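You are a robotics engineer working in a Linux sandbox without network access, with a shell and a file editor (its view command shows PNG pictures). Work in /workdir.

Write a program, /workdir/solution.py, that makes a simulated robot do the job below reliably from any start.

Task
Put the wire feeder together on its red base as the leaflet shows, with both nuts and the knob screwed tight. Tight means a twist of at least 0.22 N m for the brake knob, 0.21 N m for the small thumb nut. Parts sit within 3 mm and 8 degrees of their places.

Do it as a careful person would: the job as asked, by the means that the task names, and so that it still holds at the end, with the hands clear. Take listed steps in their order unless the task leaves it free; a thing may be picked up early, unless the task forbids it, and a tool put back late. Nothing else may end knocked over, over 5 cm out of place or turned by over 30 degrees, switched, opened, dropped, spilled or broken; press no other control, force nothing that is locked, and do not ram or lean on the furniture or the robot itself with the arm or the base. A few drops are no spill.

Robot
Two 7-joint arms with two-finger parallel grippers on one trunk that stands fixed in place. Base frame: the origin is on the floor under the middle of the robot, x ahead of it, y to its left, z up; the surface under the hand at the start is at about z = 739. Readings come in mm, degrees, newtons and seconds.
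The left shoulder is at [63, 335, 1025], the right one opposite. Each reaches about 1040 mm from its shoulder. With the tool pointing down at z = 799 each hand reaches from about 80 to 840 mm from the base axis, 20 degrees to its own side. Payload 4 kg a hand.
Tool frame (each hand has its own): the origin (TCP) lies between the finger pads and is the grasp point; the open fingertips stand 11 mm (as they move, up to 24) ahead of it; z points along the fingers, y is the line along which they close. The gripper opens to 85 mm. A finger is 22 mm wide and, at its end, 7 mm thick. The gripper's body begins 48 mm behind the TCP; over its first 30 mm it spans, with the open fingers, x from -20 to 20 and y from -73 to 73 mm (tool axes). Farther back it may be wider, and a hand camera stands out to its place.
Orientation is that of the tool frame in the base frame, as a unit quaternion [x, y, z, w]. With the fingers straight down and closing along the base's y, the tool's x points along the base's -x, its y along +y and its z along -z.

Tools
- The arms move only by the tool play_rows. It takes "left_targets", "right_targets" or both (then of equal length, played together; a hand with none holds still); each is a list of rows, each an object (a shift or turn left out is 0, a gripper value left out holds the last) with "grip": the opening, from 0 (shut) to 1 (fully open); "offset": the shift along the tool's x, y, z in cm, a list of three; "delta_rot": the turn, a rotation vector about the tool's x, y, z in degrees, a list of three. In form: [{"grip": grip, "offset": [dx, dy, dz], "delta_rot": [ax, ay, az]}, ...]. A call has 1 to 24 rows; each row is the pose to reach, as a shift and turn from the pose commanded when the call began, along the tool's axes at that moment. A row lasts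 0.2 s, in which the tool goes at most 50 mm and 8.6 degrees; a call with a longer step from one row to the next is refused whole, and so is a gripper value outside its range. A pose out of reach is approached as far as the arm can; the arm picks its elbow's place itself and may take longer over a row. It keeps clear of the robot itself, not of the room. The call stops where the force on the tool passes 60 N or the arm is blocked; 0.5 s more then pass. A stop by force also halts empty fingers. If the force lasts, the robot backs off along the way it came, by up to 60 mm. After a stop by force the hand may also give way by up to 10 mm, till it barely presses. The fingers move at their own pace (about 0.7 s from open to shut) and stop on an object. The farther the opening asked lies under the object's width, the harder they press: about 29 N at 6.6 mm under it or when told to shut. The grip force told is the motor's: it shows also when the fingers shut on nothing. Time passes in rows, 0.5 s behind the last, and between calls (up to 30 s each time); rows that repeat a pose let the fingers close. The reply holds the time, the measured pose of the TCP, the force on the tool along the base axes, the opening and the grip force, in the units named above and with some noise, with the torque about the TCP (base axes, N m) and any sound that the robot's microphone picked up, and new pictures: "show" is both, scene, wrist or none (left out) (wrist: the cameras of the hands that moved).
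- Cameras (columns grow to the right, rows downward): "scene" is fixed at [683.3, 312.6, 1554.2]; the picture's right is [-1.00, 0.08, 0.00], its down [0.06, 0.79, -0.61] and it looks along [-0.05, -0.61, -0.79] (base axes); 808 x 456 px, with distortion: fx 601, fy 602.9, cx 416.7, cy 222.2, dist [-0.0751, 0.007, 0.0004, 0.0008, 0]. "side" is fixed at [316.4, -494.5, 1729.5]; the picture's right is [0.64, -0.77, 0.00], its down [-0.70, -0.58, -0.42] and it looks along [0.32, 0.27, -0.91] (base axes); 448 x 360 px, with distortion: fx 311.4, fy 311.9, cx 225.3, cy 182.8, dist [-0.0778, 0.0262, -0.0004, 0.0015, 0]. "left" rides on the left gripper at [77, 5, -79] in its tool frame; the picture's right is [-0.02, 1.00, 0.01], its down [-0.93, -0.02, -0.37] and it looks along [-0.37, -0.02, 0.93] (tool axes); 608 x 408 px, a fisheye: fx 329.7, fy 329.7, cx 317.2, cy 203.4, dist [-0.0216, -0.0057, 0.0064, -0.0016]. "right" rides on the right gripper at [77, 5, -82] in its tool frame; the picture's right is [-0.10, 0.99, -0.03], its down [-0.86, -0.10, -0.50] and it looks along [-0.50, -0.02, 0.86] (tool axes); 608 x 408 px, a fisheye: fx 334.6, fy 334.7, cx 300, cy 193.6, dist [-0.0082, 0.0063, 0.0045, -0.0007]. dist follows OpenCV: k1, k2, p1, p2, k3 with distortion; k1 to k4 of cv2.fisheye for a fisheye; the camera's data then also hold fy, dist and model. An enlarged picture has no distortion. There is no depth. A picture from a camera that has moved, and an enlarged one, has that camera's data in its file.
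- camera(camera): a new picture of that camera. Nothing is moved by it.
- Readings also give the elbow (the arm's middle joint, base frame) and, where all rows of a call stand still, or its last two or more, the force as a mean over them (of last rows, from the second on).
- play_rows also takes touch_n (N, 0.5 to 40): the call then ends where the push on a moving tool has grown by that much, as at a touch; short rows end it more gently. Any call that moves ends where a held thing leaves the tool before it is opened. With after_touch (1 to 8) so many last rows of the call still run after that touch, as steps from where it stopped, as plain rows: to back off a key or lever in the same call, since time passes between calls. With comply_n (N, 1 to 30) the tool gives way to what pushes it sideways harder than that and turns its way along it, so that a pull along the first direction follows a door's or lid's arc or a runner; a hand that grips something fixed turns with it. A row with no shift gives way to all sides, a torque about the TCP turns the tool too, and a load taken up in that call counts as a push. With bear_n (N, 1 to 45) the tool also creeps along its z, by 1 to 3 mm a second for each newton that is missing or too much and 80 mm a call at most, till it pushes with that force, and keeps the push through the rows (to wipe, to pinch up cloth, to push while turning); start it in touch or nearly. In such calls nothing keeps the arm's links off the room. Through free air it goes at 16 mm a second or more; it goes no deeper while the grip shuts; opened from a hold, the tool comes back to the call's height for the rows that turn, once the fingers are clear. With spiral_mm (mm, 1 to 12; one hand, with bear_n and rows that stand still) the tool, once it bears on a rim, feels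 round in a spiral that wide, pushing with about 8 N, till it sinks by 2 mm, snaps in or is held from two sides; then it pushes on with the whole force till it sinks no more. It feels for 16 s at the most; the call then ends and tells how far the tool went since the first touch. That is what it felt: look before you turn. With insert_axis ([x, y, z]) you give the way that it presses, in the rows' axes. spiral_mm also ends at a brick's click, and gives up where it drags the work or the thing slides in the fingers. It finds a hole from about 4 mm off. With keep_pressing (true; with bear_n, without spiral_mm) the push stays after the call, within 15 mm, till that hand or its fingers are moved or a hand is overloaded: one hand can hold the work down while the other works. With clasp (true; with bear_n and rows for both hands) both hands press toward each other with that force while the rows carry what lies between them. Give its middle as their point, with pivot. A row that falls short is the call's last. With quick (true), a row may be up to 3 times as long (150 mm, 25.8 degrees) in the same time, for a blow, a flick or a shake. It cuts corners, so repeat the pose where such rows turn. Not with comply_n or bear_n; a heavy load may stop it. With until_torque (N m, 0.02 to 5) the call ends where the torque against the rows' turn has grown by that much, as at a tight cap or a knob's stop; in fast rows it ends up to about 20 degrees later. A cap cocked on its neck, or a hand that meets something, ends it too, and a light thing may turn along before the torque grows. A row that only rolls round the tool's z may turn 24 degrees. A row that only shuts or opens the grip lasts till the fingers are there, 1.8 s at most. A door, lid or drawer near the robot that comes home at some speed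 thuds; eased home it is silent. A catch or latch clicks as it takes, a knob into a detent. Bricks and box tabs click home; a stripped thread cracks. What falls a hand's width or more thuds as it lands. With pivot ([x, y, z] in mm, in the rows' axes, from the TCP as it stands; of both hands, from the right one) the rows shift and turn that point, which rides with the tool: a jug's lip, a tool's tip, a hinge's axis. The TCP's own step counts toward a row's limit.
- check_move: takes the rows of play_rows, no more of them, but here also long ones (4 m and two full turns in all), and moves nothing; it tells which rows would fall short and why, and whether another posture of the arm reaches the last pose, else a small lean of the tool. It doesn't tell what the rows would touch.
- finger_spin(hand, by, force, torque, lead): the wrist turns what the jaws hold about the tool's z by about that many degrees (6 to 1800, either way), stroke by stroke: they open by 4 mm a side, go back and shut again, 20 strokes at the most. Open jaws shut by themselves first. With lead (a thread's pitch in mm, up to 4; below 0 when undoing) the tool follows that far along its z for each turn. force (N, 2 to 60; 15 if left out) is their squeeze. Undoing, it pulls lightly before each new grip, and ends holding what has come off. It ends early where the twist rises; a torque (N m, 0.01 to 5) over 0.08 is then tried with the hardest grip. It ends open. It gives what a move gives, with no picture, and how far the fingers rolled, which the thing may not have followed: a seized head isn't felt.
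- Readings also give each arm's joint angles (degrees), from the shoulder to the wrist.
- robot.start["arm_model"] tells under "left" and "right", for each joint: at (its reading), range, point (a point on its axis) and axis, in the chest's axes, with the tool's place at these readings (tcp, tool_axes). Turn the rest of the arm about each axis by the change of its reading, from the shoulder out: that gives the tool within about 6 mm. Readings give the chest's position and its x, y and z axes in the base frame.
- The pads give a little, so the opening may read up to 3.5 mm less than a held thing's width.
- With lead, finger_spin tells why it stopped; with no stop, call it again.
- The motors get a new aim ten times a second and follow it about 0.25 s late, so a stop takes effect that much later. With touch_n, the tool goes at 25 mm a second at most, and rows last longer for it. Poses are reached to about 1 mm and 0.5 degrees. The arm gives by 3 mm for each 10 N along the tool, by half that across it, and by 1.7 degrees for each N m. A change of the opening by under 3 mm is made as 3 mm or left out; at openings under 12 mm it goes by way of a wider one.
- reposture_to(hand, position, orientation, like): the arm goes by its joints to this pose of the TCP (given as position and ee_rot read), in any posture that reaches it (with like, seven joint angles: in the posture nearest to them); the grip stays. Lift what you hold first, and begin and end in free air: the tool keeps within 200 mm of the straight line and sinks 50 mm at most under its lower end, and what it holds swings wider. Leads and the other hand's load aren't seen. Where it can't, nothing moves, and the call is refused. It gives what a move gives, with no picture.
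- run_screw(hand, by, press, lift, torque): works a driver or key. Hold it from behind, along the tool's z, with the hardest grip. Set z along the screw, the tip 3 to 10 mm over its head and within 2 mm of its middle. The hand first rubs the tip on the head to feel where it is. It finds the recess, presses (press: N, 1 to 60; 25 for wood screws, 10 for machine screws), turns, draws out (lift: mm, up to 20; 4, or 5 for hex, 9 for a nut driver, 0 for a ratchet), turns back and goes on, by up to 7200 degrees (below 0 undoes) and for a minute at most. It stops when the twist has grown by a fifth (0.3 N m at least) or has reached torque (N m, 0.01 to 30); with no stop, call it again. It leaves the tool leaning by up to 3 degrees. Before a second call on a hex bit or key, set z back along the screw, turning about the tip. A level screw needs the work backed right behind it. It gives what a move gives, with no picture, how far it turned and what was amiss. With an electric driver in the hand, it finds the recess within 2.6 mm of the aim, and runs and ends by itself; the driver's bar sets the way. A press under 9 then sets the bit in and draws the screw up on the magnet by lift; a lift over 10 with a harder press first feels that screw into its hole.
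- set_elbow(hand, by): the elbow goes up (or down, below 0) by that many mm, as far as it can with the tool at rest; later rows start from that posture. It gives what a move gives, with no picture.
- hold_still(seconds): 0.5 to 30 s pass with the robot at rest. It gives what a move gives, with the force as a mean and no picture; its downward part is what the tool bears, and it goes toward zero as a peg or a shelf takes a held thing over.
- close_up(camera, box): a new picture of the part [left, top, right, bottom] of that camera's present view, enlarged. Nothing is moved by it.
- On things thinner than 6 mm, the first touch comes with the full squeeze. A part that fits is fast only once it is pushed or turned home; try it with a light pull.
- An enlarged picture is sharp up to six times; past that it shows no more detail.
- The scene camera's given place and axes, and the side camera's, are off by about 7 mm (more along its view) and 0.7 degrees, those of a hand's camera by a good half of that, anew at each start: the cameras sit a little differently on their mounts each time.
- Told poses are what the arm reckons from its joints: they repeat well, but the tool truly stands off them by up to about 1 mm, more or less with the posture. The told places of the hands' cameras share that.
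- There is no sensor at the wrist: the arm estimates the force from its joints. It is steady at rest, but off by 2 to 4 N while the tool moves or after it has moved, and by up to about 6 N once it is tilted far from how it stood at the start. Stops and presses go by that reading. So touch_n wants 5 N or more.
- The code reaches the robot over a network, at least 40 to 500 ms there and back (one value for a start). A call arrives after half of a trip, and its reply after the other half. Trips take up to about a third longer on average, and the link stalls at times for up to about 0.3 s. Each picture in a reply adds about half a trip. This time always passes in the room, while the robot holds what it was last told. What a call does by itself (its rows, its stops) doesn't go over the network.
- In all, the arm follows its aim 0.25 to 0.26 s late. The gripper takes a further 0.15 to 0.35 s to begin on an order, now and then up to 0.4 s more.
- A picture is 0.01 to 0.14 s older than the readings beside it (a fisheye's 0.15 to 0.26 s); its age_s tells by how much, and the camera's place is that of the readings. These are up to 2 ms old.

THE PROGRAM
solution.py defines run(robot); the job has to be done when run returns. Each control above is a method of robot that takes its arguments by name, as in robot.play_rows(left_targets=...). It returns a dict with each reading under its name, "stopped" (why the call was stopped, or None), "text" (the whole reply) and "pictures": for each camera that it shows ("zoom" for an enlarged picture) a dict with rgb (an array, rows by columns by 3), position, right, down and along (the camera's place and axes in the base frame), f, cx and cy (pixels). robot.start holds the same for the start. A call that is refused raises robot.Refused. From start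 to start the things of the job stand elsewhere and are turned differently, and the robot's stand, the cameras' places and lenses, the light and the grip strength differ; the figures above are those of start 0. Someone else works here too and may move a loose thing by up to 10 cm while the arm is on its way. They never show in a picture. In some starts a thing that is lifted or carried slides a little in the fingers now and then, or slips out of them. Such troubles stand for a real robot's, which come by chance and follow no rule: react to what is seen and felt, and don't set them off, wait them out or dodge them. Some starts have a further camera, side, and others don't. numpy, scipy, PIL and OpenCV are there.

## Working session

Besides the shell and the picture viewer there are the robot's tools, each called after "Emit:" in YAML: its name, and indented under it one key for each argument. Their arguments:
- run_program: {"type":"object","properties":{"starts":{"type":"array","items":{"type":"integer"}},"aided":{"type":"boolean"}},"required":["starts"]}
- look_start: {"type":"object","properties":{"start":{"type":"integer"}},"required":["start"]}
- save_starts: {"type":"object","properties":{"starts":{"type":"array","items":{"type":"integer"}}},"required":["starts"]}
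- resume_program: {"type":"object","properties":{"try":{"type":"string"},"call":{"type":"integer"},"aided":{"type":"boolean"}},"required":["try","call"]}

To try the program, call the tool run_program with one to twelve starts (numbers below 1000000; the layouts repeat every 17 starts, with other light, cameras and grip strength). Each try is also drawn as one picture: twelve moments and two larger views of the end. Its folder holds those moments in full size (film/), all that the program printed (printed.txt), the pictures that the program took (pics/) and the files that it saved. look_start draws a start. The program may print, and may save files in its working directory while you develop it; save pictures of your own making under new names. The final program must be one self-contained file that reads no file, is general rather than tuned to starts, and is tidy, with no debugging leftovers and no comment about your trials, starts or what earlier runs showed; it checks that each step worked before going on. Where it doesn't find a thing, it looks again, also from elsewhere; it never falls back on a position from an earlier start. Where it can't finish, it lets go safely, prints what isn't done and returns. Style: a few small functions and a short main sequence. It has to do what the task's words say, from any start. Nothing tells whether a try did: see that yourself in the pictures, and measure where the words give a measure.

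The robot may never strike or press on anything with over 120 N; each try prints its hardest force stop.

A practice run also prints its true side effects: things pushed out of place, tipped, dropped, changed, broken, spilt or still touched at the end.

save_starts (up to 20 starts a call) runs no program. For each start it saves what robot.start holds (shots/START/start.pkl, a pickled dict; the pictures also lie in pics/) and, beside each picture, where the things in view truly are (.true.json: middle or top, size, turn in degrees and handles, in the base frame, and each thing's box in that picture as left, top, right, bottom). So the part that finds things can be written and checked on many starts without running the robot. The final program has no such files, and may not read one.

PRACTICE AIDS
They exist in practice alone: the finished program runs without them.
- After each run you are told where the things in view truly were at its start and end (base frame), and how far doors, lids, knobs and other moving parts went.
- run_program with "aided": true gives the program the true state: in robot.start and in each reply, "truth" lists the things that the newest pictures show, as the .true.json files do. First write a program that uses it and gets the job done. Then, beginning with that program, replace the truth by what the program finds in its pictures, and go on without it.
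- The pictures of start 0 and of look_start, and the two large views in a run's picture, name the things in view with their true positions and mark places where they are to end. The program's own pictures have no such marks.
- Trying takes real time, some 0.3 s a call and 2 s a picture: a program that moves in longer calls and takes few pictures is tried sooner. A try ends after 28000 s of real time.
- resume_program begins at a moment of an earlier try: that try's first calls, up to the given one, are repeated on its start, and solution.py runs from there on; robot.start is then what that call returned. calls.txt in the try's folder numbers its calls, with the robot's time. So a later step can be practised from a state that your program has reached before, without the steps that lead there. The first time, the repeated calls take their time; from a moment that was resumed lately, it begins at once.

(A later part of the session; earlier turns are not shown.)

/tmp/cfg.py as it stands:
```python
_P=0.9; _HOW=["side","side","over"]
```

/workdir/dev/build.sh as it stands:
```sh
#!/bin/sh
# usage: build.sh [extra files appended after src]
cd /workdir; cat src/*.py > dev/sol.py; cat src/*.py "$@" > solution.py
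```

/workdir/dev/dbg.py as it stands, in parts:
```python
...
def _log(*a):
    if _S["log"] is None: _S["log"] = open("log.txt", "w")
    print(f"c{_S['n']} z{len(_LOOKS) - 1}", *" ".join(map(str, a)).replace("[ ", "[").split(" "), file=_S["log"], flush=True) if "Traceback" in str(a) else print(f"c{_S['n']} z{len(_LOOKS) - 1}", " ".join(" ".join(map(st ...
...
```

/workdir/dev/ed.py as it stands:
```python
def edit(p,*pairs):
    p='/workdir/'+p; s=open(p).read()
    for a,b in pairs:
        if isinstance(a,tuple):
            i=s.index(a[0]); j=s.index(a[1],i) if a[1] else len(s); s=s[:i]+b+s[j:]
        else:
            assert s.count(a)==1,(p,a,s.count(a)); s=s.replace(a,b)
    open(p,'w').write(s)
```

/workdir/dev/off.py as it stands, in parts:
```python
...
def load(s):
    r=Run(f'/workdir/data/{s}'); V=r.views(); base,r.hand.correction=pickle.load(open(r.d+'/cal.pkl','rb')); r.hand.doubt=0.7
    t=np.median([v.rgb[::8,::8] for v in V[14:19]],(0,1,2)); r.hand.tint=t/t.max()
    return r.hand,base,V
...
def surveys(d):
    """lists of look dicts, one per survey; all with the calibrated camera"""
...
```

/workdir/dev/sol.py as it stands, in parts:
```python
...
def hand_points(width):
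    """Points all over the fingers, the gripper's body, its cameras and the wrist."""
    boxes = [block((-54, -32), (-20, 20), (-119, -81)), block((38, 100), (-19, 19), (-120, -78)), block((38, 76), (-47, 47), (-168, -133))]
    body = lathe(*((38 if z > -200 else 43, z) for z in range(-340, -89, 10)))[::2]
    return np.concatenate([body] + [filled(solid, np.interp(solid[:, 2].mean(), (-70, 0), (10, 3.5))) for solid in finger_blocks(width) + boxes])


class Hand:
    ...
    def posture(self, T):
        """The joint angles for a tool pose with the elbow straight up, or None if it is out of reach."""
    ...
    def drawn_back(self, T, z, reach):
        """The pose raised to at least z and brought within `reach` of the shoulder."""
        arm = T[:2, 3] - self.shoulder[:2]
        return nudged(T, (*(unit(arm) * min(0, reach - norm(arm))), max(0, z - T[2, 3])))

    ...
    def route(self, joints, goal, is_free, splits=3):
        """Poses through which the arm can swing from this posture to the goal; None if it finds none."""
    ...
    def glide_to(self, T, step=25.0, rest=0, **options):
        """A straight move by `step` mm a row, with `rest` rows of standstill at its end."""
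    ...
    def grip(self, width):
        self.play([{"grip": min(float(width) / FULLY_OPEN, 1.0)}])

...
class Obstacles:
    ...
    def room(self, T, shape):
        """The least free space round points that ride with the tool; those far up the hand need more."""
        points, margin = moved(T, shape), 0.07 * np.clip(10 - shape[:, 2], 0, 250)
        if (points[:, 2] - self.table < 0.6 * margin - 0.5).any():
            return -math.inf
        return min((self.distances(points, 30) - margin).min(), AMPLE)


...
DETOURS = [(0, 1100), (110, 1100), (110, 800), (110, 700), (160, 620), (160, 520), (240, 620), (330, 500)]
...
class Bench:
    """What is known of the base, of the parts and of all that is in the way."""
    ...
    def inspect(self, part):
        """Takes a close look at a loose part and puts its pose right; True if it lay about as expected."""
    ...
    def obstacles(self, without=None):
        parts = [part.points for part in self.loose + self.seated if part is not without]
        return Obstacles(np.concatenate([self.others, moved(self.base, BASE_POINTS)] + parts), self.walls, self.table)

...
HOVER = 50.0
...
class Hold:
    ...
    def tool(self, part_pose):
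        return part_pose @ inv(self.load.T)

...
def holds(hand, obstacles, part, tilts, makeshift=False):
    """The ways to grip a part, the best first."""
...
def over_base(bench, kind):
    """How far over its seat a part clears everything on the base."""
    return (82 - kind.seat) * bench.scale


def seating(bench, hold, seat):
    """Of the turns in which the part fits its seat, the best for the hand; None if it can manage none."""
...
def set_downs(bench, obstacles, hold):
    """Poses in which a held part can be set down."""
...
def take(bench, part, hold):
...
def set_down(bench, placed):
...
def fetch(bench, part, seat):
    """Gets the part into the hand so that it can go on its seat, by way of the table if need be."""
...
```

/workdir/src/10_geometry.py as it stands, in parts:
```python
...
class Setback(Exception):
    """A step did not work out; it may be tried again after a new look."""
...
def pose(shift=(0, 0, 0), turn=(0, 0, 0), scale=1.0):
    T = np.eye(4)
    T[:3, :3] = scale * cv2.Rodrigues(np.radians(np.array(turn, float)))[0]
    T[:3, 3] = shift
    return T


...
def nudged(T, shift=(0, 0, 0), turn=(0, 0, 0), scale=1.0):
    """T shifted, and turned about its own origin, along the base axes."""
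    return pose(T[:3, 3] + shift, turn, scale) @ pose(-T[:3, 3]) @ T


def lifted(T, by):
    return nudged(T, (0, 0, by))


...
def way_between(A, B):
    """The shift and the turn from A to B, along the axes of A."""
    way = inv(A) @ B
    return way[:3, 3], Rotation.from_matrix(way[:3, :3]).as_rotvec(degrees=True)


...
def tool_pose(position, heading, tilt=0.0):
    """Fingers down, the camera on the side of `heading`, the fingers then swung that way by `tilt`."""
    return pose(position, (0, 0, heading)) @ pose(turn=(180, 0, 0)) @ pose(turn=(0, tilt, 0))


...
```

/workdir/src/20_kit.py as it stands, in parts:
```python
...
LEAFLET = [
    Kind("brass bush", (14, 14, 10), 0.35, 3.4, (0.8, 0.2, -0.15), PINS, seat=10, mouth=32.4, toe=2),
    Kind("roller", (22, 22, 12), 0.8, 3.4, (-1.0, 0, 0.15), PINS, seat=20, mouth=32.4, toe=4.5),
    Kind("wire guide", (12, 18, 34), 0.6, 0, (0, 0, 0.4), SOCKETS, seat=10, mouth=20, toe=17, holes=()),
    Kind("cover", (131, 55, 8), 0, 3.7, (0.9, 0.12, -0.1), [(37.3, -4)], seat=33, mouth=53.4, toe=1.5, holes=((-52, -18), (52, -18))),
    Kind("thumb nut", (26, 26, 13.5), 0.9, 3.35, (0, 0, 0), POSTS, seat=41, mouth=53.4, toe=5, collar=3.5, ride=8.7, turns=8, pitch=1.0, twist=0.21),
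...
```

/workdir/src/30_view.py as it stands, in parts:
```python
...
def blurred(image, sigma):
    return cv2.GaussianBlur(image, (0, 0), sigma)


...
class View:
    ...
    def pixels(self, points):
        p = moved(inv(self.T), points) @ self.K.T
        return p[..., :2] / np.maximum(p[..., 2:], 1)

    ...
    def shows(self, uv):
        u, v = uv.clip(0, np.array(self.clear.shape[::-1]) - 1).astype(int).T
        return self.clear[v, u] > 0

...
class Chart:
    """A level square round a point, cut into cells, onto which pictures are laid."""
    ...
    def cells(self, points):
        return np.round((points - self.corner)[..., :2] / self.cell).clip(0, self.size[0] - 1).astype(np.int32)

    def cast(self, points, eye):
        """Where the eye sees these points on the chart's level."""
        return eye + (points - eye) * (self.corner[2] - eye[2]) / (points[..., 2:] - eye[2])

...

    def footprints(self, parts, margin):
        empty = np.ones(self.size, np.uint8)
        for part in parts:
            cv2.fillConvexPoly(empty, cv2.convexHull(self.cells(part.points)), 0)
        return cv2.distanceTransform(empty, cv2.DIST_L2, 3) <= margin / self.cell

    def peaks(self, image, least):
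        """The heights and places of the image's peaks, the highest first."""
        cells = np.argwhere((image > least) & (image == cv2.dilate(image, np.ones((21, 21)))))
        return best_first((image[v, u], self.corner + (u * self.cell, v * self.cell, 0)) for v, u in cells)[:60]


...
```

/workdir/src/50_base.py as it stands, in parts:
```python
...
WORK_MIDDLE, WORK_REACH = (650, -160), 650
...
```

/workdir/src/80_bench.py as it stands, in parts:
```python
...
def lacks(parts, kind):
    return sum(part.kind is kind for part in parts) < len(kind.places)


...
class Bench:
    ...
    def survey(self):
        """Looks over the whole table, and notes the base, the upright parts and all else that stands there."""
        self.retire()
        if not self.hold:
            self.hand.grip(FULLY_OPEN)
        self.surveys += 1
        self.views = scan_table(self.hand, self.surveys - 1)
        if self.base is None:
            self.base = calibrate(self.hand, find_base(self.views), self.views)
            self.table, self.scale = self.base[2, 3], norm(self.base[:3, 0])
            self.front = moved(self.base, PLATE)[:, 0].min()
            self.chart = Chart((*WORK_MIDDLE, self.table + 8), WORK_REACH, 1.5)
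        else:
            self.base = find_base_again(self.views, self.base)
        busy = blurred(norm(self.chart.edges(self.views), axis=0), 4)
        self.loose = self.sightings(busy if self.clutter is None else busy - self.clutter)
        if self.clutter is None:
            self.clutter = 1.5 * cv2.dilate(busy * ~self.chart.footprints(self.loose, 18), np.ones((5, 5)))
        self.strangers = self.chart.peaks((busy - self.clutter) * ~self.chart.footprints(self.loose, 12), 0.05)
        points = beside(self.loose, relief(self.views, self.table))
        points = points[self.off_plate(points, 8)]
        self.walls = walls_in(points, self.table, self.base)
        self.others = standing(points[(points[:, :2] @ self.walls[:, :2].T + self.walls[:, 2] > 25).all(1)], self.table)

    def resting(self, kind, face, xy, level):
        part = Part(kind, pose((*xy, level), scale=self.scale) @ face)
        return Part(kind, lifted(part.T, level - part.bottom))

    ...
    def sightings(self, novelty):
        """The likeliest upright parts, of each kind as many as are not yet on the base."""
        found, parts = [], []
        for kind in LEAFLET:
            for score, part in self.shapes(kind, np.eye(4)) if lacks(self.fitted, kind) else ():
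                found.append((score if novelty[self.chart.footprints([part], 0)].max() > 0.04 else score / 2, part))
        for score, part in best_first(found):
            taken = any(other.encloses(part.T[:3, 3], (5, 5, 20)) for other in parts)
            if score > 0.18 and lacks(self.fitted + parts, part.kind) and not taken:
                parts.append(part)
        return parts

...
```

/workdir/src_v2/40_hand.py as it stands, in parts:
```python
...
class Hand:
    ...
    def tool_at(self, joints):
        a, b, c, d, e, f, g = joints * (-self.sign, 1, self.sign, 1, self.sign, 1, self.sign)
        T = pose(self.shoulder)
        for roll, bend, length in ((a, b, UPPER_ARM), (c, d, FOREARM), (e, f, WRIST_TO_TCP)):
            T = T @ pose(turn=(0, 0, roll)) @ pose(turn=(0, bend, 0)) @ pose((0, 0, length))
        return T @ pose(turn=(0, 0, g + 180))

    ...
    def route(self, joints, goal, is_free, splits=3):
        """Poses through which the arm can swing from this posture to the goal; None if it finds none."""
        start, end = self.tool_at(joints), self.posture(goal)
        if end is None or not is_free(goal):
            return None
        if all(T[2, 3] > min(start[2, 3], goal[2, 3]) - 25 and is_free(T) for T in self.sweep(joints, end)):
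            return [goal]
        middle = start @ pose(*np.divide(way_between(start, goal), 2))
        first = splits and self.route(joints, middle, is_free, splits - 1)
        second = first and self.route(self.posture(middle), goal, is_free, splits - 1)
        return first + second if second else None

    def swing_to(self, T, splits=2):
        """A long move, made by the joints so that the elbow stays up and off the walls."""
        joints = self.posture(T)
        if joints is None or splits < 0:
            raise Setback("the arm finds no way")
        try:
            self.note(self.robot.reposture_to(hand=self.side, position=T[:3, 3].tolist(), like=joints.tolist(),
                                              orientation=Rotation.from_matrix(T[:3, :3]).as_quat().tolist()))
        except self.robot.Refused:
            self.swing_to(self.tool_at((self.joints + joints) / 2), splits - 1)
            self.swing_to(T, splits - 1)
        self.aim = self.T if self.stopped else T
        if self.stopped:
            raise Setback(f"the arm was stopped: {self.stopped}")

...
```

```bash
cd /workdir && cat > /tmp/t3.py <<'EOF'
import sys; sys.path.insert(0,'/workdir/dev')
from off import *
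tr=Bench.travel
def travel(self,goal,opening=0):
    try: return tr(self,goal,opening)
    except Setback:
        h=self.hand; ob=self.obstacles(); shape=np.concatenate([hand_points(round(h.width))]+([self.hold.load.points] if self.hold else []))
        print('from',h.aim[:3,3].round(),h.joints.round(),'to',goal[:3,3].round(),h.posture(goal).round(),'hold',bool(self.hold),ob.room(h.aim,shape),ob.room(goal,shape))
        for height,reach in DETOURS:
            W=[h.drawn_back(e,self.table+height,reach) for e in (h.aim,goal)]; Q=[h.joints]+[h.posture(T) for T in W]
            print('  ',height,reach,[q is not None for q in Q[1:]],[round(max(ob.room(T,shape),-99)) for T in W],[q is not None and h.route(q,T,lambda at:ob.room(at,shape)>8) is not None for q,T in zip(Q,W+[goal])])
        raise
Bench.travel=travel
sys.argv=['','c']+sys.argv[1:]; exec(open('/workdir/dev/t_plan.py').read())
EOF
python3 /tmp/t3.py 3 5 10; python3 -m cProfile -s cumtime dev/t_plan.py c 0 | head -24 | tail -18 | cut -c1-130
```

```text
from [798. -96. 806.] [  2.  80.   0.  21. -43.  78.  93.] to [ 644. -322.  807.] [  0.  42.   0. 120.   2. -25.  -1.] hold True 12.0 12.0
   0 1100 [True, True] [12, 12] [True, False, True]
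   110 1100 [True, True] [12, 12] [True, False, True]
   110 800 [True, True] [12, 12] [True, False, True]
   110 700 [True, True] [11, 12] [True, False, True]
   160 620 [True, True] [-3, 12] [False, False, True]
   160 520 [True, False] [-20, 12] [False, False, False]
   240 620 [True, True] [-3, 12] [False, False, True]
   330 500 [True, True] [-23, 12] [False, False, True]
3 64 10s 1s | cover(782,-44)t42 l0 r12 | FAIL cover(782,-44) there is no free | spool(741,314)t42 l0 r12 |  knob(804,331)t60 l0 r12
from [873.  83. 805.] [ 38.  83.   0.  25.  57.  44. -79.] to [571.  93. 806.] [ 40.  51.   0. 114.  -0. -40.   0.] hold True 12.0 12.0
   0 1100 [True, True] [12, 12] [True, False, True]
   110 1100 [True, True] [12, 12] [True, False, True]
   110 800 [True, True] [12, 12] [True, False, True]
   110 700 [True, True] [12, 12] [False, True, True]
   160 620 [True, True] [12, 12] [False, True, True]
   160 520 [False, False] [12, 12] [False, False, False]
   240 620 [True, True] [12, 12] [True, False, True]
   330 500 [True, False] [12, 12] [True, False, False]
5 59 10s 0s | spool(885,81)t55 l0 r12 | FAIL spool(885,81) there is no free
from [ 717. -402.  806.] [  2.  52.   0. 112. -27. -40.   9.] to [453. 160. 806.] [  74.   56.    0.   96.   88.   51. -145.] hold True 9.773682480816433 12.0
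   0 1100 [True, True] [10, 12] [True, False, True]
   110 1100 [True, True] [10, 12] [True, False, True]
   110 800 [True, True] [10, 12] [True, False, True]
   110 700 [True, True] [10, 12] [True, False, True]
   160 620 [True, True] [12, 12] [True, False, True]
   160 520 [False, True] [12, 12] [False, False, True]
   240 620 [True, True] [12, 12] [True, False, True]
   330 500 [False, True] [12, 12] [False, False, True]
10 57 11s 0s | cover(775,-408)t55 l0 r11 | FAIL cover(775,-408) there is no free
    552/1    0.004    0.000    9.959    9.959 {built-in method builtins.exec}
        1    0.002    0.002    9.959    9.959 t_plan.py:1(<module>)
     2397    0.038    0.000    7.648    0.003 sol.py:673(room)
     2485    7.281    0.003    7.540    0.003 sol.py:668(distances)
       46    0.003    0.000    4.767    0.104 sol.py:923(travel)
   100/75    0.001    0.000    4.193    0.056 sol.py:459(route)
     1476    0.001    0.000    4.001    0.003 sol.py:937(<lambda>)
      129    0.001    0.000    3.833    0.030 {built-in method builtins.all}
     1467    0.005    0.000    3.832    0.003 sol.py:464(<genexpr>)
       42    0.011    0.000    3.552    0.085 sol.py:1034(seating)
       23    0.000    0.000    2.448    0.106 sol.py:1086(next_move)
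       27    0.000    0.000    2.228    0.083 sol.py:1048(direct_hold)
      115    0.000    0.000    2.228    0.019 {built-in method builtins.next}
       50    0.000    0.000    2.227    0.045 sol.py:1050(<genexpr>)
       73    0.003    0.000    1.034    0.014 __init__.py:1(<module>)
      134    0.009    0.000    0.705    0.005 sol.py:913(obstacles)
      134    0.489    0.004    0.671    0.005 sol.py:665(__init__)
    17793    0.645    0.000    0.645    0.000 {method 'reduce' of 'numpy.ufunc' objects}
```

```bash
cd /workdir && cat > /tmp/e3.py <<'EOF'
import sys; sys.path.insert(0,'/workdir/dev')
from ed import edit
edit('src/40_hand.py',
 (('        middle = start @ pose','    def swing_to'),'''        straight, swung = start @ pose(*np.divide(way_between(start, goal), 2)), self.tool_at((joints + end) / 2)
        for middle in (straight, lifted(swung, straight[2, 3] - swung[2, 3])) if splits else ():
            first = self.route(joints, middle, is_free, splits - 1)
            if second := first and self.route(self.posture(middle), goal, is_free, splits - 1):
                return first + second
        return None

'''))
EOF
python3 /tmp/e3.py; dev/build.sh dev/dbg.py; python3 /tmp/t3.py 3 5 10
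```

```text
3 70 11s 1s | cover(782,-44)t42 l0 r12 | spool(741,314)t42 l0 r12 |  knob(804,331)t60 l0 r12
5 63 11s 1s | spool(885,81)t55 l0 r12
10 61 11s 0s | cover(775,-408)t55 l0 r11
```

```bash
cd /workdir && cat > dev/mess.py <<'EOF'

# ---- development only: lays parts on other faces / lets them fall, to practise the recovery
_fit = fit_part; _messed = set(); _rng = None
class _Hold(Hold): landing_tilt = 0
def _turn(bench, part, want):
    for _ in range(2):
        ob = bench.obstacles(without=part); move = None
        for hold in holds(bench.hand, ob, part, (55, 48, -35, -42)):
            t = math.degrees(math.asin(hold.T[2, 0])); hold = _Hold(**hold.__dict__); hold.landing_tilt = tilt = t - math.copysign(90, t)
            if round((tool_pose((0, 0, 0), 0, tilt) @ hold.load.T)[2, 2]) == want:
                placed = next(set_downs(bench, ob, hold), None)
                if placed: move = hold, placed; break
        if not move: return None
        bench.travel(lifted(hold.T, HOVER), hold.opening)
        if _ == 0: bench.inspect(part)
    take(bench, part, hold); set_down(bench, placed); return placed
def fit_part(bench, kind, place):
    global _rng
    _rng = _rng or np.random.default_rng(int(bench.base[0, 3] * 1000))
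    parts = [p for p in bench.loose if p.kind is kind]
    if (kind, place) not in _messed and parts:
        _messed.add((kind, place)); part = min(parts, key=lambda p: norm(p.T[:3, 3] - bench.hand.shoulder))
        if _rng.random() < _P[LEAFLET.index(kind)]:
            how = _rng.choice([h for h in _HOW if h in ("base", "toss") or (h == "side" and len(kind.faces) > 1) or (h == "over" and (kind.collar or not kind.holes))] or [None])
            if how: _log("MESS", how, kind.name)
            if how in ("base", "toss"):
                seat = pose((*place, kind.seat + kind.half[2])); fetch(bench, part, seat)
                if how == "base":
                    xy = _rng.uniform((-130, -60), (130, 60)); _log("MESS at", xy)
                    T = lifted(bench.hold.tool(bench.base @ seating(bench, bench.hold, seat)), over_base(bench, kind))
                    bench.travel(nudged(T, bench.base[:3, :2] @ (xy - place)))
                else: bench.hand.glide_to(lifted(bench.hand.aim, 25) @ pose(turn=(*_rng.uniform(-15, 15, 2), 0)))
                bench.hand.grip(85); bench.hold = None; raise Setback("mess")
            elif how:
                part = _turn(bench, part, 0)
                if part and how == "over": _turn(bench, part, -1)
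                raise Setback("mess")
    return _fit(bench, kind, place)
EOF
echo '_P=[.3,.3,.7,1,1,0,1,0,1]; _HOW=["side","over","base"]; ATTEMPTS=4' > /tmp/cfg.py; dev/build.sh dev/dbg.py dev/mess.py /tmp/cfg.py
```

```text
(no output)
```

Emit:
run_program:
  starts: [25,26]
  aided: true

```text
start 25: the program ran to its end; ended at 3203 s after 1558 calls; force stops 0; side effects: none; picture: runs/032_start25/film.png
truly, at the start (base frame, mm): feeder base middle [553.0, -213.0, 772.0], turned -94.0 degrees; cork brake ring middle [560.0, -13.0, 741.0], turned -86.0 degrees; feed spool middle [451.0, -279.0, 751.0], turned -155.0 degrees; wide pressure ring middle [661.0, -210.0, 741.0], turned -18.0 degrees; brass bush middle [725.0, -205.0, 741.0], turned -96.0 degrees; grooved roller middle [719.0, -133.0, 742.0], turned -95.0 degrees; brass bush middle [750.0, -321.0, 741.0], turned -106.0 degrees; grooved roller middle [353.0, -519.0, 742.0], turned 114.0 degrees; brass bush middle [447.0, -507.0, 741.0], turned 89.0 degrees; grooved roller middle [378.0, 142.0, 742.0], turned 30.0 degrees; brass bush middle [736.0, -103.0, 741.0], turned -163.0 degrees; grooved roller middle [423.0, -380.0, 742.0], turned -24.0 degrees; brass bush middle [509.0, -532.0, 741.0], turned -46.0 degrees; grooved roller middle [664.0, 12.0, 742.0], turned 70.0 degrees; wire guide middle [698.0, -83.0, 753.0], turned -108.0 degrees; wire guide middle [687.0, -329.0, 753.0], turned -4.0 degrees
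truly, at the end (base frame, mm): feeder base middle [553.0, -213.0, 772.0], turned -94.0 degrees; cork brake ring middle [551.0, -3.0, 741.0], turned -84.0 degrees; feed spool middle [451.0, -279.0, 751.0], turned -155.0 degrees; wide pressure ring middle [661.0, -210.0, 741.0], turned -18.0 degrees; brass bush middle [540.0, -229.0, 751.0], turned -82.0 degrees; grooved roller middle [559.0, -291.0, 762.0], turned 170.0 degrees; grooved roller middle [562.0, -252.0, 762.0], turned 50.0 degrees; brass bush middle [562.0, -251.0, 751.0], turned 175.0 degrees; grooved roller middle [540.0, -230.0, 762.0], turned -17.0 degrees; brass bush middle [560.0, -291.0, 751.0], turned 151.0 degrees; grooved roller middle [564.0, -211.0, 762.0], turned -36.0 degrees; brass bush middle [564.0, -211.0, 751.0], turned -19.0 degrees; grooved roller middle [537.0, -269.0, 762.0], turned 118.0 degrees; wire guide middle [545.0, -334.0, 763.0], turned -94.0 degrees; wire guide middle [555.0, -166.0, 763.0], turned 86.0 degrees; roller cover middle [547.0, -250.0, 773.0], turned -94.0 degrees
Setback: mess.
Setback: the brass bush is not where it was seen.
Setback: mess.
Setback: mess.
Setback: mess.
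Setback: mess.
Setback: the hand cannot get at the cover.
Setback: mess.
Setback: the thumb nut is not where it was seen.
Setback: the thumb nut is not where it was seen.
Setback: the hand cannot get at the thumb nut.
Setback: the thumb nut is not in the fingers.
Setback: the thumb nut is not in the fingers.
Giving up: the thumb nut could not be fitted.
Not done: thumb nut, cork ring, spool, pressure ring, brake knob
fitted 14 calls 1556 time 3202.6

start 26: the program ran to its end; ended at 3681 s after 1799 calls; force stops 0; side effects: none; picture: runs/032_start26/film.png
truly, at the start (base frame, mm): feeder base middle [624.0, -157.0, 769.0], turned -110.0 degrees; cork brake ring middle [770.0, 198.0, 737.0], turned 9.0 degrees; feed spool middle [495.0, 183.0, 748.0], turned -151.0 degrees; wide pressure ring middle [600.0, -421.0, 737.0], turned 39.0 degrees; brass bush middle [634.0, 140.0, 738.0], turned 26.0 degrees; grooved roller middle [690.0, 196.0, 739.0], turned 176.0 degrees; brass bush middle [796.0, -299.0, 738.0], turned -90.0 degrees; grooved roller middle [460.0, -396.0, 739.0], turned -104.0 degrees; brass bush middle [723.0, -371.0, 738.0], turned 15.0 degrees; grooved roller middle [769.0, -127.0, 739.0], turned 52.0 degrees; brass bush middle [788.0, -167.0, 738.0], turned 21.0 degrees; grooved roller middle [458.0, -282.0, 739.0], turned -70.0 degrees; brass bush middle [598.0, -377.0, 738.0], turned -148.0 degrees; grooved roller middle [672.0, -373.0, 739.0], turned 143.0 degrees; wire guide middle [463.0, 35.0, 750.0], turned -76.0 degrees; wire guide middle [574.0, 41.0, 750.0], turned 30.0 degrees
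truly, at the end (base frame, mm): feeder base middle [623.0, -157.0, 769.0], turned -111.0 degrees; cork brake ring middle [657.0, -69.0, 747.0], turned -7.0 degrees; feed spool middle [657.0, -69.0, 766.0], turned 162.0 degrees; wide pressure ring middle [657.0, -70.0, 786.0], turned 132.0 degrees; brass bush middle [592.0, -206.0, 748.0], turned -5.0 degrees; grooved roller middle [607.0, -233.0, 759.0], turned 82.0 degrees; brass bush middle [621.0, -195.0, 748.0], turned -97.0 degrees; grooved roller middle [606.0, -169.0, 759.0], turned -39.0 degrees; brass bush middle [606.0, -169.0, 748.0], turned -111.0 degrees; grooved roller middle [592.0, -206.0, 759.0], turned 86.0 degrees; brass bush middle [607.0, -233.0, 748.0], turned 37.0 degrees; grooved roller middle [635.0, -158.0, 759.0], turned -69.0 degrees; brass bush middle [635.0, -158.0, 748.0], turned -69.0 degrees; grooved roller middle [620.0, -195.0, 759.0], turned -169.0 degrees; wire guide middle [580.0, -270.0, 760.0], turned -111.0 degrees; wire guide middle [640.0, -113.0, 760.0], turned 69.0 degrees
Setback: mess.
Setback: mess.
Setback: mess.
Setback: the hand cannot get at the wire guide.
Setback: the wire guide is not where it was seen.
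Setback: mess.
Setback: the hand cannot get at the cover.
Setback: there is no free way for the hand.
Setback: mess.
Setback: mess.
Setback: there is no free way for the hand.
The feeder is put together and tight.
fitted 19 calls 1799 time 3680.9
```

```bash
cd /workdir; python3 dev/lg.py '032*' | grep -v "screwed\|put_on: over\|SETBACK mess\|ELBOW\|load d" | cut -c1-135
```

```text
== 032_start25
   c61 z18 MESS base brass bush
   c69 z19 MESS at [-63.23 3.43]
  BUSH c142 z39 SETBACK the brass bush is not where it was seen [0.01 0.01] [0.01 0.02]
  BUSH c210 z58 inspect [711.27 -131.62] moved [2.27 -1.62] up 0 sup [0.78] False
  BUSH c213 z59 inspect [711.19 -131.69] moved [-0.08 -0.07] up 0 sup [0.77] True
  BUSH c226 z60 inspect [659.38 -129.14] moved [2.76 0.86] up 0 sup [0.99] True
  BUSH c307 z75 MESS base roller
  BUSH c328 z77 MESS at [-53.44 10.55]
  ROLLER c440 z106 MESS side roller
  ROLLER c444 z107 take tilt 48 bank 0 open 14.0 q [29. 55. 0. 105. 2. -28. -1.]
  ROLLER c504 z122 inspect [450.97 -110.79] moved [-0.03 -0.79] up 0 sup [0.91] False
  ROLLER c507 z123 inspect [451.27 -110.89] moved [0.3 -0.11] up 0 sup [1. 0.91] True
  GUIDE c582 z138 MESS side wire guide
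  GUIDE c585 z139 take tilt 48 bank 0 open 14.0 q [39. 58. 0. 92. -89. -38. 43.]
  GUIDE c643 z153 inspect [439.95 -100.1] moved [2.95 -2.1] up 0 sup [0.97] False
  GUIDE c646 z154 inspect [439.63 -100.49] moved [-0.32 -0.39] up 0 sup [0.99] True
  GUIDE c681 z159 MESS base cover
  GUIDE c689 z160 MESS at [73.29 31.4]
  COVER c736 z174 SETBACK the hand cannot get at the cover [0.93 0.02 0.02] [0.68 0.54 0.78 0.64 0.85 0.94 0.99 0.98 0.7 0.7 0.98]
  COVER c781 z188 hunt cover strangers 0.26(771,-322) 0.24(634,-290) 0.24(490,-286) 0.22(630,-333)
  COVER c793 z192 locate at [628. -290.] 4 views: 0.92 [604. -297.] up 2.1 lean 12 6s
  COVER c827 z198 MESS side thumb nut
  COVER c836 z199 REFUSED reposture_to it found no way there; nothing moved [3.5, 45.4, 0.6, 88.5, 28.3, 37.5, -13.6] [0.49 42.66 0. 10
  COVER c837 z199 REFUSED reposture_to it found no way there; nothing moved [0.3, 44.1, -1.7, 98.6, -21.8, 8.4, 27.3] [0.49 42.66 0. 10
  COVER c886 z212 hunt thumb nut strangers 0.29(658,-471) 0.25(771,-322) 0.24(489,-290) 0.21(196,-154)
  COVER c901 z217 locate at [799. -323.] 4 views: 0.56 [798. -348.] up 38.2 lean 85 6s
  COVER c913 z221 locate at [508. -290.] 4 views: 0.46 [553. -346.] up -5.0 lean 115 5s
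  COVER c925 z225 locate at [550. -340.] 4 views: 0.57 [544. -342.] up 2.3 lean 89 5s
  COVER c937 z229 locate at [450. -47.] 4 views: 0.55 [462. -19.] up -1.3 lean 69 5s
  COVER c949 z233 locate at [534. -33.] 4 views: 0.68 [548. -21.] up -6.6 lean 101 5s
  COVER c961 z237 locate at [196. -155.] 4 views: 0.38 [193. -184.] up -12.5 lean 53 7s
  COVER c973 z241 locate at [449. -251.] 4 views: 0.47 [481. -284.] up -6.2 lean 71 7s
  NUT c978 z242 inspect [553.3 -24.91] moved [4.9 -3.64] up 0 sup [0.54] False
  NUT c981 z243 SETBACK the thumb nut is not where it was seen [0.29 0.34 0.41] [0.45 0.24 0.22]
  NUT c1026 z257 hunt thumb nut strangers 0.30(658,-470) 0.24(490,-286) 0.24(771,-322) 0.19(448,-51)
  NUT c1041 z262 locate at [507. -287.] 4 views: 0.41 [541. -331.] up 27.3 lean 91 5s
  NUT c1053 z266 locate at [529. -24.] 4 views: 0.64 [563. -1.] up -2.1 lean 104 6s
  NUT c1065 z270 locate at [451. -47.] 4 views: 0.55 [462. -20.] up -1.2 lean 70 5s
  NUT c1077 z274 locate at [799. -323.] 4 views: 0.58 [802. -350.] up 33.9 lean 89 6s
  NUT c1083 z276 locate at [593. -22.] 2 views: 0.92 [618. -28.] up -0.7 lean 3 3s
  NUT c1162 z281 MESS side thumb nut
  NUT c1170 z282 SETBACK the thumb nut is not where it was seen [0.01] [0. 0.02 0.01]
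  NUT c1215 z296 hunt thumb nut strangers 0.30(658,-470) 0.25(771,-320) 0.24(490,-286) 0.20(424,-16)
  NUT c1230 z301 locate at [509. -287.] 4 views: 0.44 [542. -346.] up -1.1 lean 110 5s
  NUT c1242 z305 locate at [799. -320.] 4 views: 0.55 [802. -348.] up 26.8 lean 96 7s
  NUT c1254 z309 locate at [429. -17.] 4 views: 0.54 [461. -19.] up -1.2 lean 72 6s
  NUT c1266 z313 locate at [532. -31.] 4 views: 0.63 [573. -10.] up -9.0 lean 69 6s
  NUT c1278 z317 locate at [450. -45.] 4 views: 0.53 [462. -20.] up -0.6 lean 72 5s
  NUT c1290 z321 locate at [438. -254.] 4 views: 0.54 [480. -285.] up -9.0 lean 67 7s
  NUT c1299 z324 locate at [570. -55.] 3 views: 0.69 [569. -2.] up -6.9 lean 98 4s
  NUT c1299 z324 SETBACK the hand cannot get at the thumb nut [0.63] [0.6 0.56 0.66]
  NUT c1341 z337 hunt thumb nut strangers 0.32(658,-470) 0.25(771,-322) 0.25(490,-286) 0.18(526,-21)
  NUT c1356 z342 locate at [799. -323.] 4 views: 0.51 [803. -347.] up 26.5 lean 96 7s
  NUT c1368 z346 locate at [509. -287.] 4 views: 0.54 [482. -288.] up -9.2 lean 70 5s
  NUT c1380 z350 locate at [529. -24.] 4 views: 0.68 [462. -20.] up 0.5 lean 55 6s
  NUT c1392 z354 locate at [606. -203.] 4 views: 0.44 [660. -219.] up -4.5 lean 88 6s
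  NUT c1404 z358 locate at [450. -45.] 4 views: 0.57 [462. -20.] up -1.4 lean 69 5s
  NUT c1410 z360 locate at [574. -49.] 2 views: 0.76 [553. -26.] up -1.9 lean 71 2s
  NUT c1414 z361 inspect [553.21 -25.75] moved [0.5 0.53] up 0 sup [0.62] True
  NUT c1417 z361 SETBACK the thumb nut is not in the fingers [0.41] [0.25 0.55 0.51]
  NUT c1462 z375 hunt thumb nut strangers 0.30(658,-470) 0.25(771,-320) 0.23(490,-286) 0.19(424,-26)
  NUT c1477 z380 locate at [507. -287.] 4 views: 0.43 [553. -345.] up -2.0 lean 104 5s
  NUT c1489 z384 locate at [799. -320.] 4 views: 0.56 [803. -347.] up 26.6 lean 97 7s
  NUT c1501 z388 locate at [429. -25.] 4 views: 0.55 [461. -18.] up -1.6 lean 72 6s
  NUT c1513 z392 locate at [529. -7.] 4 views: 0.65 [551. -20.] up -2.6 lean 117 6s
  NUT c1525 z396 locate at [443. -253.] 4 views: 0.52 [480. -283.] up -7.9 lean 68 8s
  NUT c1537 z400 locate at [567. -55.] 4 views: 0.7 [568. -0.] up -3.1 lean 98 6s
  NUT c1543 z402 locate at [640. -186.] 2 views: 0.59 [653. -206.] up -4.4 lean 87 3s
  NUT c1547 z403 inspect [575.21 -5.29] moved [7.47 -5.05] up 0 sup [0.64] False
  NUT c1550 z404 inspect [578.98 -6.16] moved [3.77 -0.87] up 0 sup [0.53 0.62 0.71] True
  NUT c1554 z404 SETBACK the thumb nut is not in the fingers [0.63 0.54] [0.32 0.35 0.48]
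  NUT c1554 z404 SETBACK the thumb nut could not be fitted [0.63 0.54] [0.32 0.35 0.48]
  NUT c1556 z404 END cpu 638 fitted 14
== 032_start26
  BUSH c84 z23 MESS side brass bush
  BUSH c90 z24 take tilt 48 bank 0 open 14.0 q [-2. 54. 0. 111. -4. -33. 2.]
  BUSH c268 z59 stop: row 24: TOUCH [608.5 -233.6 769.1] [0.6 1.3 1.3]
  ROLLER c409 z88 MESS over wire guide
  ROLLER c471 z103 hunt wire guide strangers 0.35(675,-399) 0.26(820,-442) 0.20(534,174) 0.20(195,-178)
  ROLLER c480 z106 locate at [823. -445.] 2 views: 0.6 [847. -458.] up -9.1 lean 52 7s
  ROLLER c486 z108 locate at [592. -396.] 2 views: 0.54 [599. -419.] up -17.3 lean 141 7s
  ROLLER c498 z112 locate at [194. -179.] 4 views: 0.42 [168. -140.] up -9.9 lean 90 12s
  ROLLER c510 z116 locate at [528. 179.] 4 views: 0.39 [588. 191.] up 2.3 lean 69 13s
  ROLLER c522 z120 locate at [516. 36.] 4 views: 0.42 [569. 48.] up 14.7 lean 101 14s
  ROLLER c528 z122 locate at [608. -447.] 2 views: 0.59 [601. -414.] up -7.2 lean 49 8s
  ROLLER c540 z126 locate at [755. 246.] 4 views: 0.51 [761. 257.] up -9.5 lean 76 11s
  GUIDE c562 z131 height -0.51 sup [0.31] True
  GUIDE c562 z131 MESS over wire guide
  GUIDE c607 z145 hunt wire guide strangers 0.34(690,-390) 0.22(816,-452) 0.19(840,-429) 0.18(528,160)
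  GUIDE c616 z148 locate at [821. -462.] 2 views: 0.63 [843. -456.] up -7.4 lean 133 7s
  GUIDE c628 z152 locate at [512. 36.] 4 views: 0.39 [521. 59.] up -1.8 lean 125 14s
  GUIDE c634 z154 locate at [593. -396.] 2 views: 0.57 [602. -409.] up -0.7 lean 18 7s
  GUIDE c646 z158 locate at [491. 55.] 4 views: 0.39 [522. 60.] up -2.3 lean 122 15s
  GUIDE c655 z161 locate at [522. 167.] 3 views: 0.39 [522. 153.] up 11.8 lean 18 11s
  GUIDE c667 z165 locate at [767. 164.] 4 views: 0.64 [759. 193.] up -5.3 lean 48 12s
  GUIDE c679 z169 locate at [755. 246.] 4 views: 0.48 [761. 257.] up -9.5 lean 104 12s
  GUIDE c679 z169 SETBACK the hand cannot get at the wire guide [0.44] [0.43]
  GUIDE c724 z183 hunt wire guide strangers 0.36(690,-390) 0.28(820,-442) 0.21(508,33) 0.18(532,170)
  GUIDE c733 z186 locate at [823. -445.] 2 views: 0.6 [842. -455.] up -5.4 lean 132 7s
  GUIDE c745 z190 locate at [509. 38.] 4 views: 0.38 [517. 55.] up -3.6 lean 55 16s
  GUIDE c757 z194 locate at [767. 164.] 4 views: 0.68 [767. 187.] up -6.3 lean 59 11s
  GUIDE c769 z198 locate at [526. 174.] 4 views: 0.36 [482. 175.] up 11.8 lean 115 14s
  GUIDE c781 z202 locate at [755. 246.] 4 views: 0.48 [761. 257.] up -6.5 lean 92 13s
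  GUIDE c793 z206 locate at [737. 199.] 4 views: 0.5 [759. 252.] up -11.4 lean 114 12s
  GUIDE c799 z208 locate at [507. 91.] 2 views: 0.54 [511. 56.] up -7.5 lean 3 8s
  GUIDE c803 z209 inspect [773.31 181.19] moved [6.55 -5.7] up 1 sup [0.51] False
  GUIDE c807 z210 SETBACK the wire guide is not where it was seen [0.19] [0.23]
  GUIDE c853 z224 inspect [688.06 -400.21] moved [8.06 -10.21] up 0 sup [0.97] False
  GUIDE c857 z225 inspect [687.95 -400.27] moved [-0.12 -0.06] up 0 sup [0.97] True
  GUIDE c871 z226 inspect [697.55 -310.13] moved [-0.14 -0.13] up 0 sup [1.] True
  GUIDE c872 z226 take tilt 48 bank 0 open 14.0 q [2. 53. 0. 116. -0. -38. 0.]
  GUIDE c904 z231 MESS base cover
  GUIDE c912 z232 MESS at [-46.44 2.39]
  COVER c961 z246 SETBACK the hand cannot get at the cover [1. 0.02 0.02] [0.78 0.59 0.61 0.88 0.85 0.9]
  COVER c1006 z260 hunt cover strangers 0.27(820,-442) 0.23(723,-116) 0.21(712,-212) 0.21(716,-189)
  COVER c1012 z262 locate at [820. -449.] 2 views: 0.45 [759. -501.] up 18.3 lean 54 4s
  COVER c1024 z266 locate at [716. -116.] 4 views: 0.94 [691. -151.] up -0.1 lean 10 6s
  COVER c1060 z272 MESS over thumb nut
  COVER c1064 z273 take tilt 48 bank 0 open 14.0 q [30. 64. 0. 77. -82. 37. 122.]
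  COVER c1076 z273 SETBACK there is no free way for the hand [0.87 0.29 0.07] [0.85 0.36 0.09]
  NUT c1125 z288 inspect [528.66 -80.3] moved [0.66 -0.3] up 0 sup [0.86 0.54] False
  NUT c1128 z289 inspect [528.69 -79.7] moved [0.03 0.6] up 0 sup [0.84 0.94] True
  NUT c1218 z294 MESS base thumb nut
  NUT c1239 z296 MESS at [54.2 -16.73]
  NUT c1286 z310 hunt thumb nut strangers 0.19(530,165) 0.18(592,-392) 0.17(766,164) 0.17(508,33)
  NUT c1292 z312 locate at [593. -394.] 2 views: 0.55 [604. -412.] up -5.0 lean 63 3s
  NUT c1304 z316 locate at [509. 37.] 4 views: 0.51 [522. 65.] up -2.7 lean 72 5s
  NUT c1316 z320 locate at [521. 169.] 4 views: 0.36 [520. 172.] up -5.7 lean 72 6s
  NUT c1328 z324 locate at [489. 62.] 4 views: 0.49 [523. 64.] up -1.6 lean 76 6s
  NUT c1340 z328 locate at [767. 166.] 4 views: 0.65 [761. 190.] up 4.6 lean 21 8s
  NUT c1352 z332 locate at [755. 247.] 4 views: 0.43 [717. 253.] up -14.2 lean 52 8s
  NUT c1364 z336 locate at [589. -248.] 4 views: 0.96 [589. -203.] up 40.1 lean 0 5s
  RING c1481 z347 MESS side spool
  RING c1488 z348 take tilt 48 bank 0 open 14.0 q [52. 55. 0. 108. -8. -32. 3.]
  RING c1545 z362 hunt spool strangers 0.29(548,-342) 0.25(502,-342) 0.25(520,-318) 0.20(510,32)
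  RING c1551 z364 locate at [540. -338.] 2 views: 0.92 [517. -341.] up -0.6 lean 89 2s
  SPOOL c1555 z365 inspect [517.49 -340.61] moved [0.15 -0.05] up 0 sup [0.88 0.98] True
  RING c1624 z375 MESS over brake knob
  RING c1629 z376 take tilt 48 bank 0 open 14.0 q [46. 53. 0. 123. -13. -43. 1.]
  RING c1641 z376 SETBACK there is no free way for the hand [0.83 0.64 0.01] [0.86 0.61 0.01]
  RING c1683 z389 hunt brake knob strangers 0.24(520,-70) 0.18(238,261) 0.17(230,96) 0.17(765,234)
  RING c1695 z393 locate at [524. -76.] 4 views: 0.95 [527. -81.] up -0.9 lean 89 4s
  KNOB c1699 z394 inspect [526.19 -80.93] moved [-0.41 0.24] up 0 sup [0.99 0.79] True
  KNOB c1799 z399 END cpu 613 fitted 19
```

```bash
cd /workdir
cat > /tmp/e4.py <<'EOF'
import sys; sys.path.insert(0,'/workdir/dev')
from ed import edit
edit('src/30_view.py',
 (('    def footprints','    def peaks'),'''    def covered(self, parts, views):
        """The cells that these parts cover in any of the views, or nearly so."""
        mask = np.zeros(self.size, np.uint8)
        for part, view in itertools.product(parts, views):
            if view.shows(view.pixels(part.T[:3, 3])):
                cv2.fillConvexPoly(mask, cv2.convexHull(self.cells(self.cast(part.points, view.eye))), 1)
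        return cv2.dilate(mask, np.ones((7, 7))) > 0

'''))
edit('src/80_bench.py',
 (('        busy = blurred','        points = beside'),'''        self.note_parts()
'''),
 ('''    def resting(''','''    def note_parts(self):
        """Notes the upright parts, and the places of edges that are neither theirs nor were there at first."""
        edges = norm(self.chart.edges(self.views), axis=0)
        self.loose = self.sightings(blurred(edges, 4) - (0 if self.clutter is None else self.clutter))
        rest = blurred(edges * ~self.chart.covered(self.loose + self.seated, self.views), 4)
        if self.clutter is None:
            self.clutter = 1.5 * cv2.dilate(rest, np.ones((5, 5))) + (edges == 0)
        self.strangers = self.chart.peaks(rest - self.clutter, 0.05)

    def resting('''),
 ('novelty[self.chart.footprints([part], 0)].max()','novelty.T[tuple(self.chart.cells(part.points).T)].max()'))
EOF
python3 /tmp/e4.py; dev/build.sh dev/dbg.py; cat > dev/t_str.py <<'EOF'
import sys; sys.path.insert(0,'/workdir/dev')
from off import *
cv2.setNumThreads(1)
for a in sys.argv[1:]:
    b=None
    for L in surveys(a):
        if b is None: b=Bench(L[0]['hand']); b.base=L[0]['base']; b.table,b.scale=b.base[2,3],norm(b.base[:3,0]); b.chart=Chart((*WORK_MIDDLE,b.table+8),WORK_REACH,1.5)
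        b.base=L[0]['base']; b.views=[l['view'] for l in L]; b.fitted=L[0]['fitted']; b.note_parts()
        print(a,L[-1]['i'],'lacks',*[k.name.split()[-1] for k in LEAFLET if lacks(b.loose+b.fitted,k)],'|',len(b.strangers),*(f"{w:.2f}({p[0]:.0f},{p[1]:.0f})" for w,p in b.strangers[:4]),flush=True)
EOF
export OMP_NUM_THREADS=1; (python3 dev/t_str.py 032s25 > /tmp/o1 & python3 dev/t_str.py 032s26 > /tmp/o2; wait); cat /tmp/o1 /tmp/o2
```

```text
032s25 13 lacks | 0
032s25 33 lacks | 60 0.18(1299,416) 0.18(1299,-766) 0.17(1119,306) 0.16(1138,-171)
032s25 52 lacks | 51 0.15(1251,-392) 0.15(1240,-459) 0.14(1030,-242) 0.14(1257,-266)
032s25 91 lacks | 51 0.16(1074,384) 0.15(1118,303) 0.14(1250,489) 0.13(1198,394)
032s25 121 lacks | 50 0.18(1083,-208) 0.18(1280,-471) 0.16(1299,-308) 0.14(194,-360)
032s25 152 lacks | 60 0.15(1254,-734) 0.15(1288,-254) 0.13(1251,-333) 0.12(1299,380)
032s25 174 lacks | 5 0.08(186,-170) 0.08(194,-360) 0.07(748,-320) 0.05(232,207)
032s25 188 lacks | 60 0.18(1299,416) 0.18(1299,-766) 0.17(1119,306) 0.16(1138,-171)
032s25 212 lacks nut | 50 0.28(658,-470) 0.15(1251,-393) 0.15(1239,-459) 0.14(1029,-242)
032s25 257 lacks nut | 55 0.30(658,-468) 0.17(1074,384) 0.16(1118,304) 0.15(1248,489)
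032s25 296 lacks nut | 51 0.29(658,-470) 0.19(1083,-208) 0.18(1281,-471) 0.15(1299,-308)
032s25 337 lacks nut | 60 0.32(658,-470) 0.15(1287,-254) 0.15(1254,-734) 0.14(1251,-333)
032s25 375 lacks nut | 7 0.30(658,-470) 0.07(186,-170) 0.07(194,-360) 0.07(748,-320)
032s26 13 lacks | 0
032s26 38 lacks | 50 0.15(1161,-34) 0.15(1166,-201) 0.15(225,-314) 0.14(1095,489)
032s26 103 lacks guide | 44 0.30(692,-390) 0.15(190,-186) 0.15(1083,444) 0.14(1107,15)
032s26 145 lacks guide | 34 0.29(692,-390) 0.16(1191,400) 0.12(1059,414) 0.12(1299,-698)
032s26 183 lacks | 38 0.17(1158,-34) 0.15(1214,-26) 0.15(1170,-282) 0.14(1095,448)
032s26 223 lacks | 47 0.15(244,-364) 0.15(1204,404) 0.14(1101,40) 0.13(1083,474)
032s26 246 lacks | 4 0.06(210,-368) 0.06(189,-184) 0.05(232,-411) 0.05(212,-188)
032s26 260 lacks | 51 0.16(1160,-34) 0.15(1200,402) 0.15(226,-314) 0.14(1166,-198)
032s26 287 lacks | 46 0.15(190,-186) 0.14(1083,444) 0.14(1107,14) 0.14(1113,-232)
032s26 310 lacks nut | 32 0.16(1214,406) 0.12(1056,412) 0.12(1280,442) 0.12(210,-328)
032s26 362 lacks spool | 36 0.29(548,-342) 0.25(502,-342) 0.25(520,-318) 0.17(1158,-34)
032s26 389 lacks knob | 50 0.23(513,-74) 0.15(246,-364) 0.15(1200,402) 0.14(1101,40)
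```

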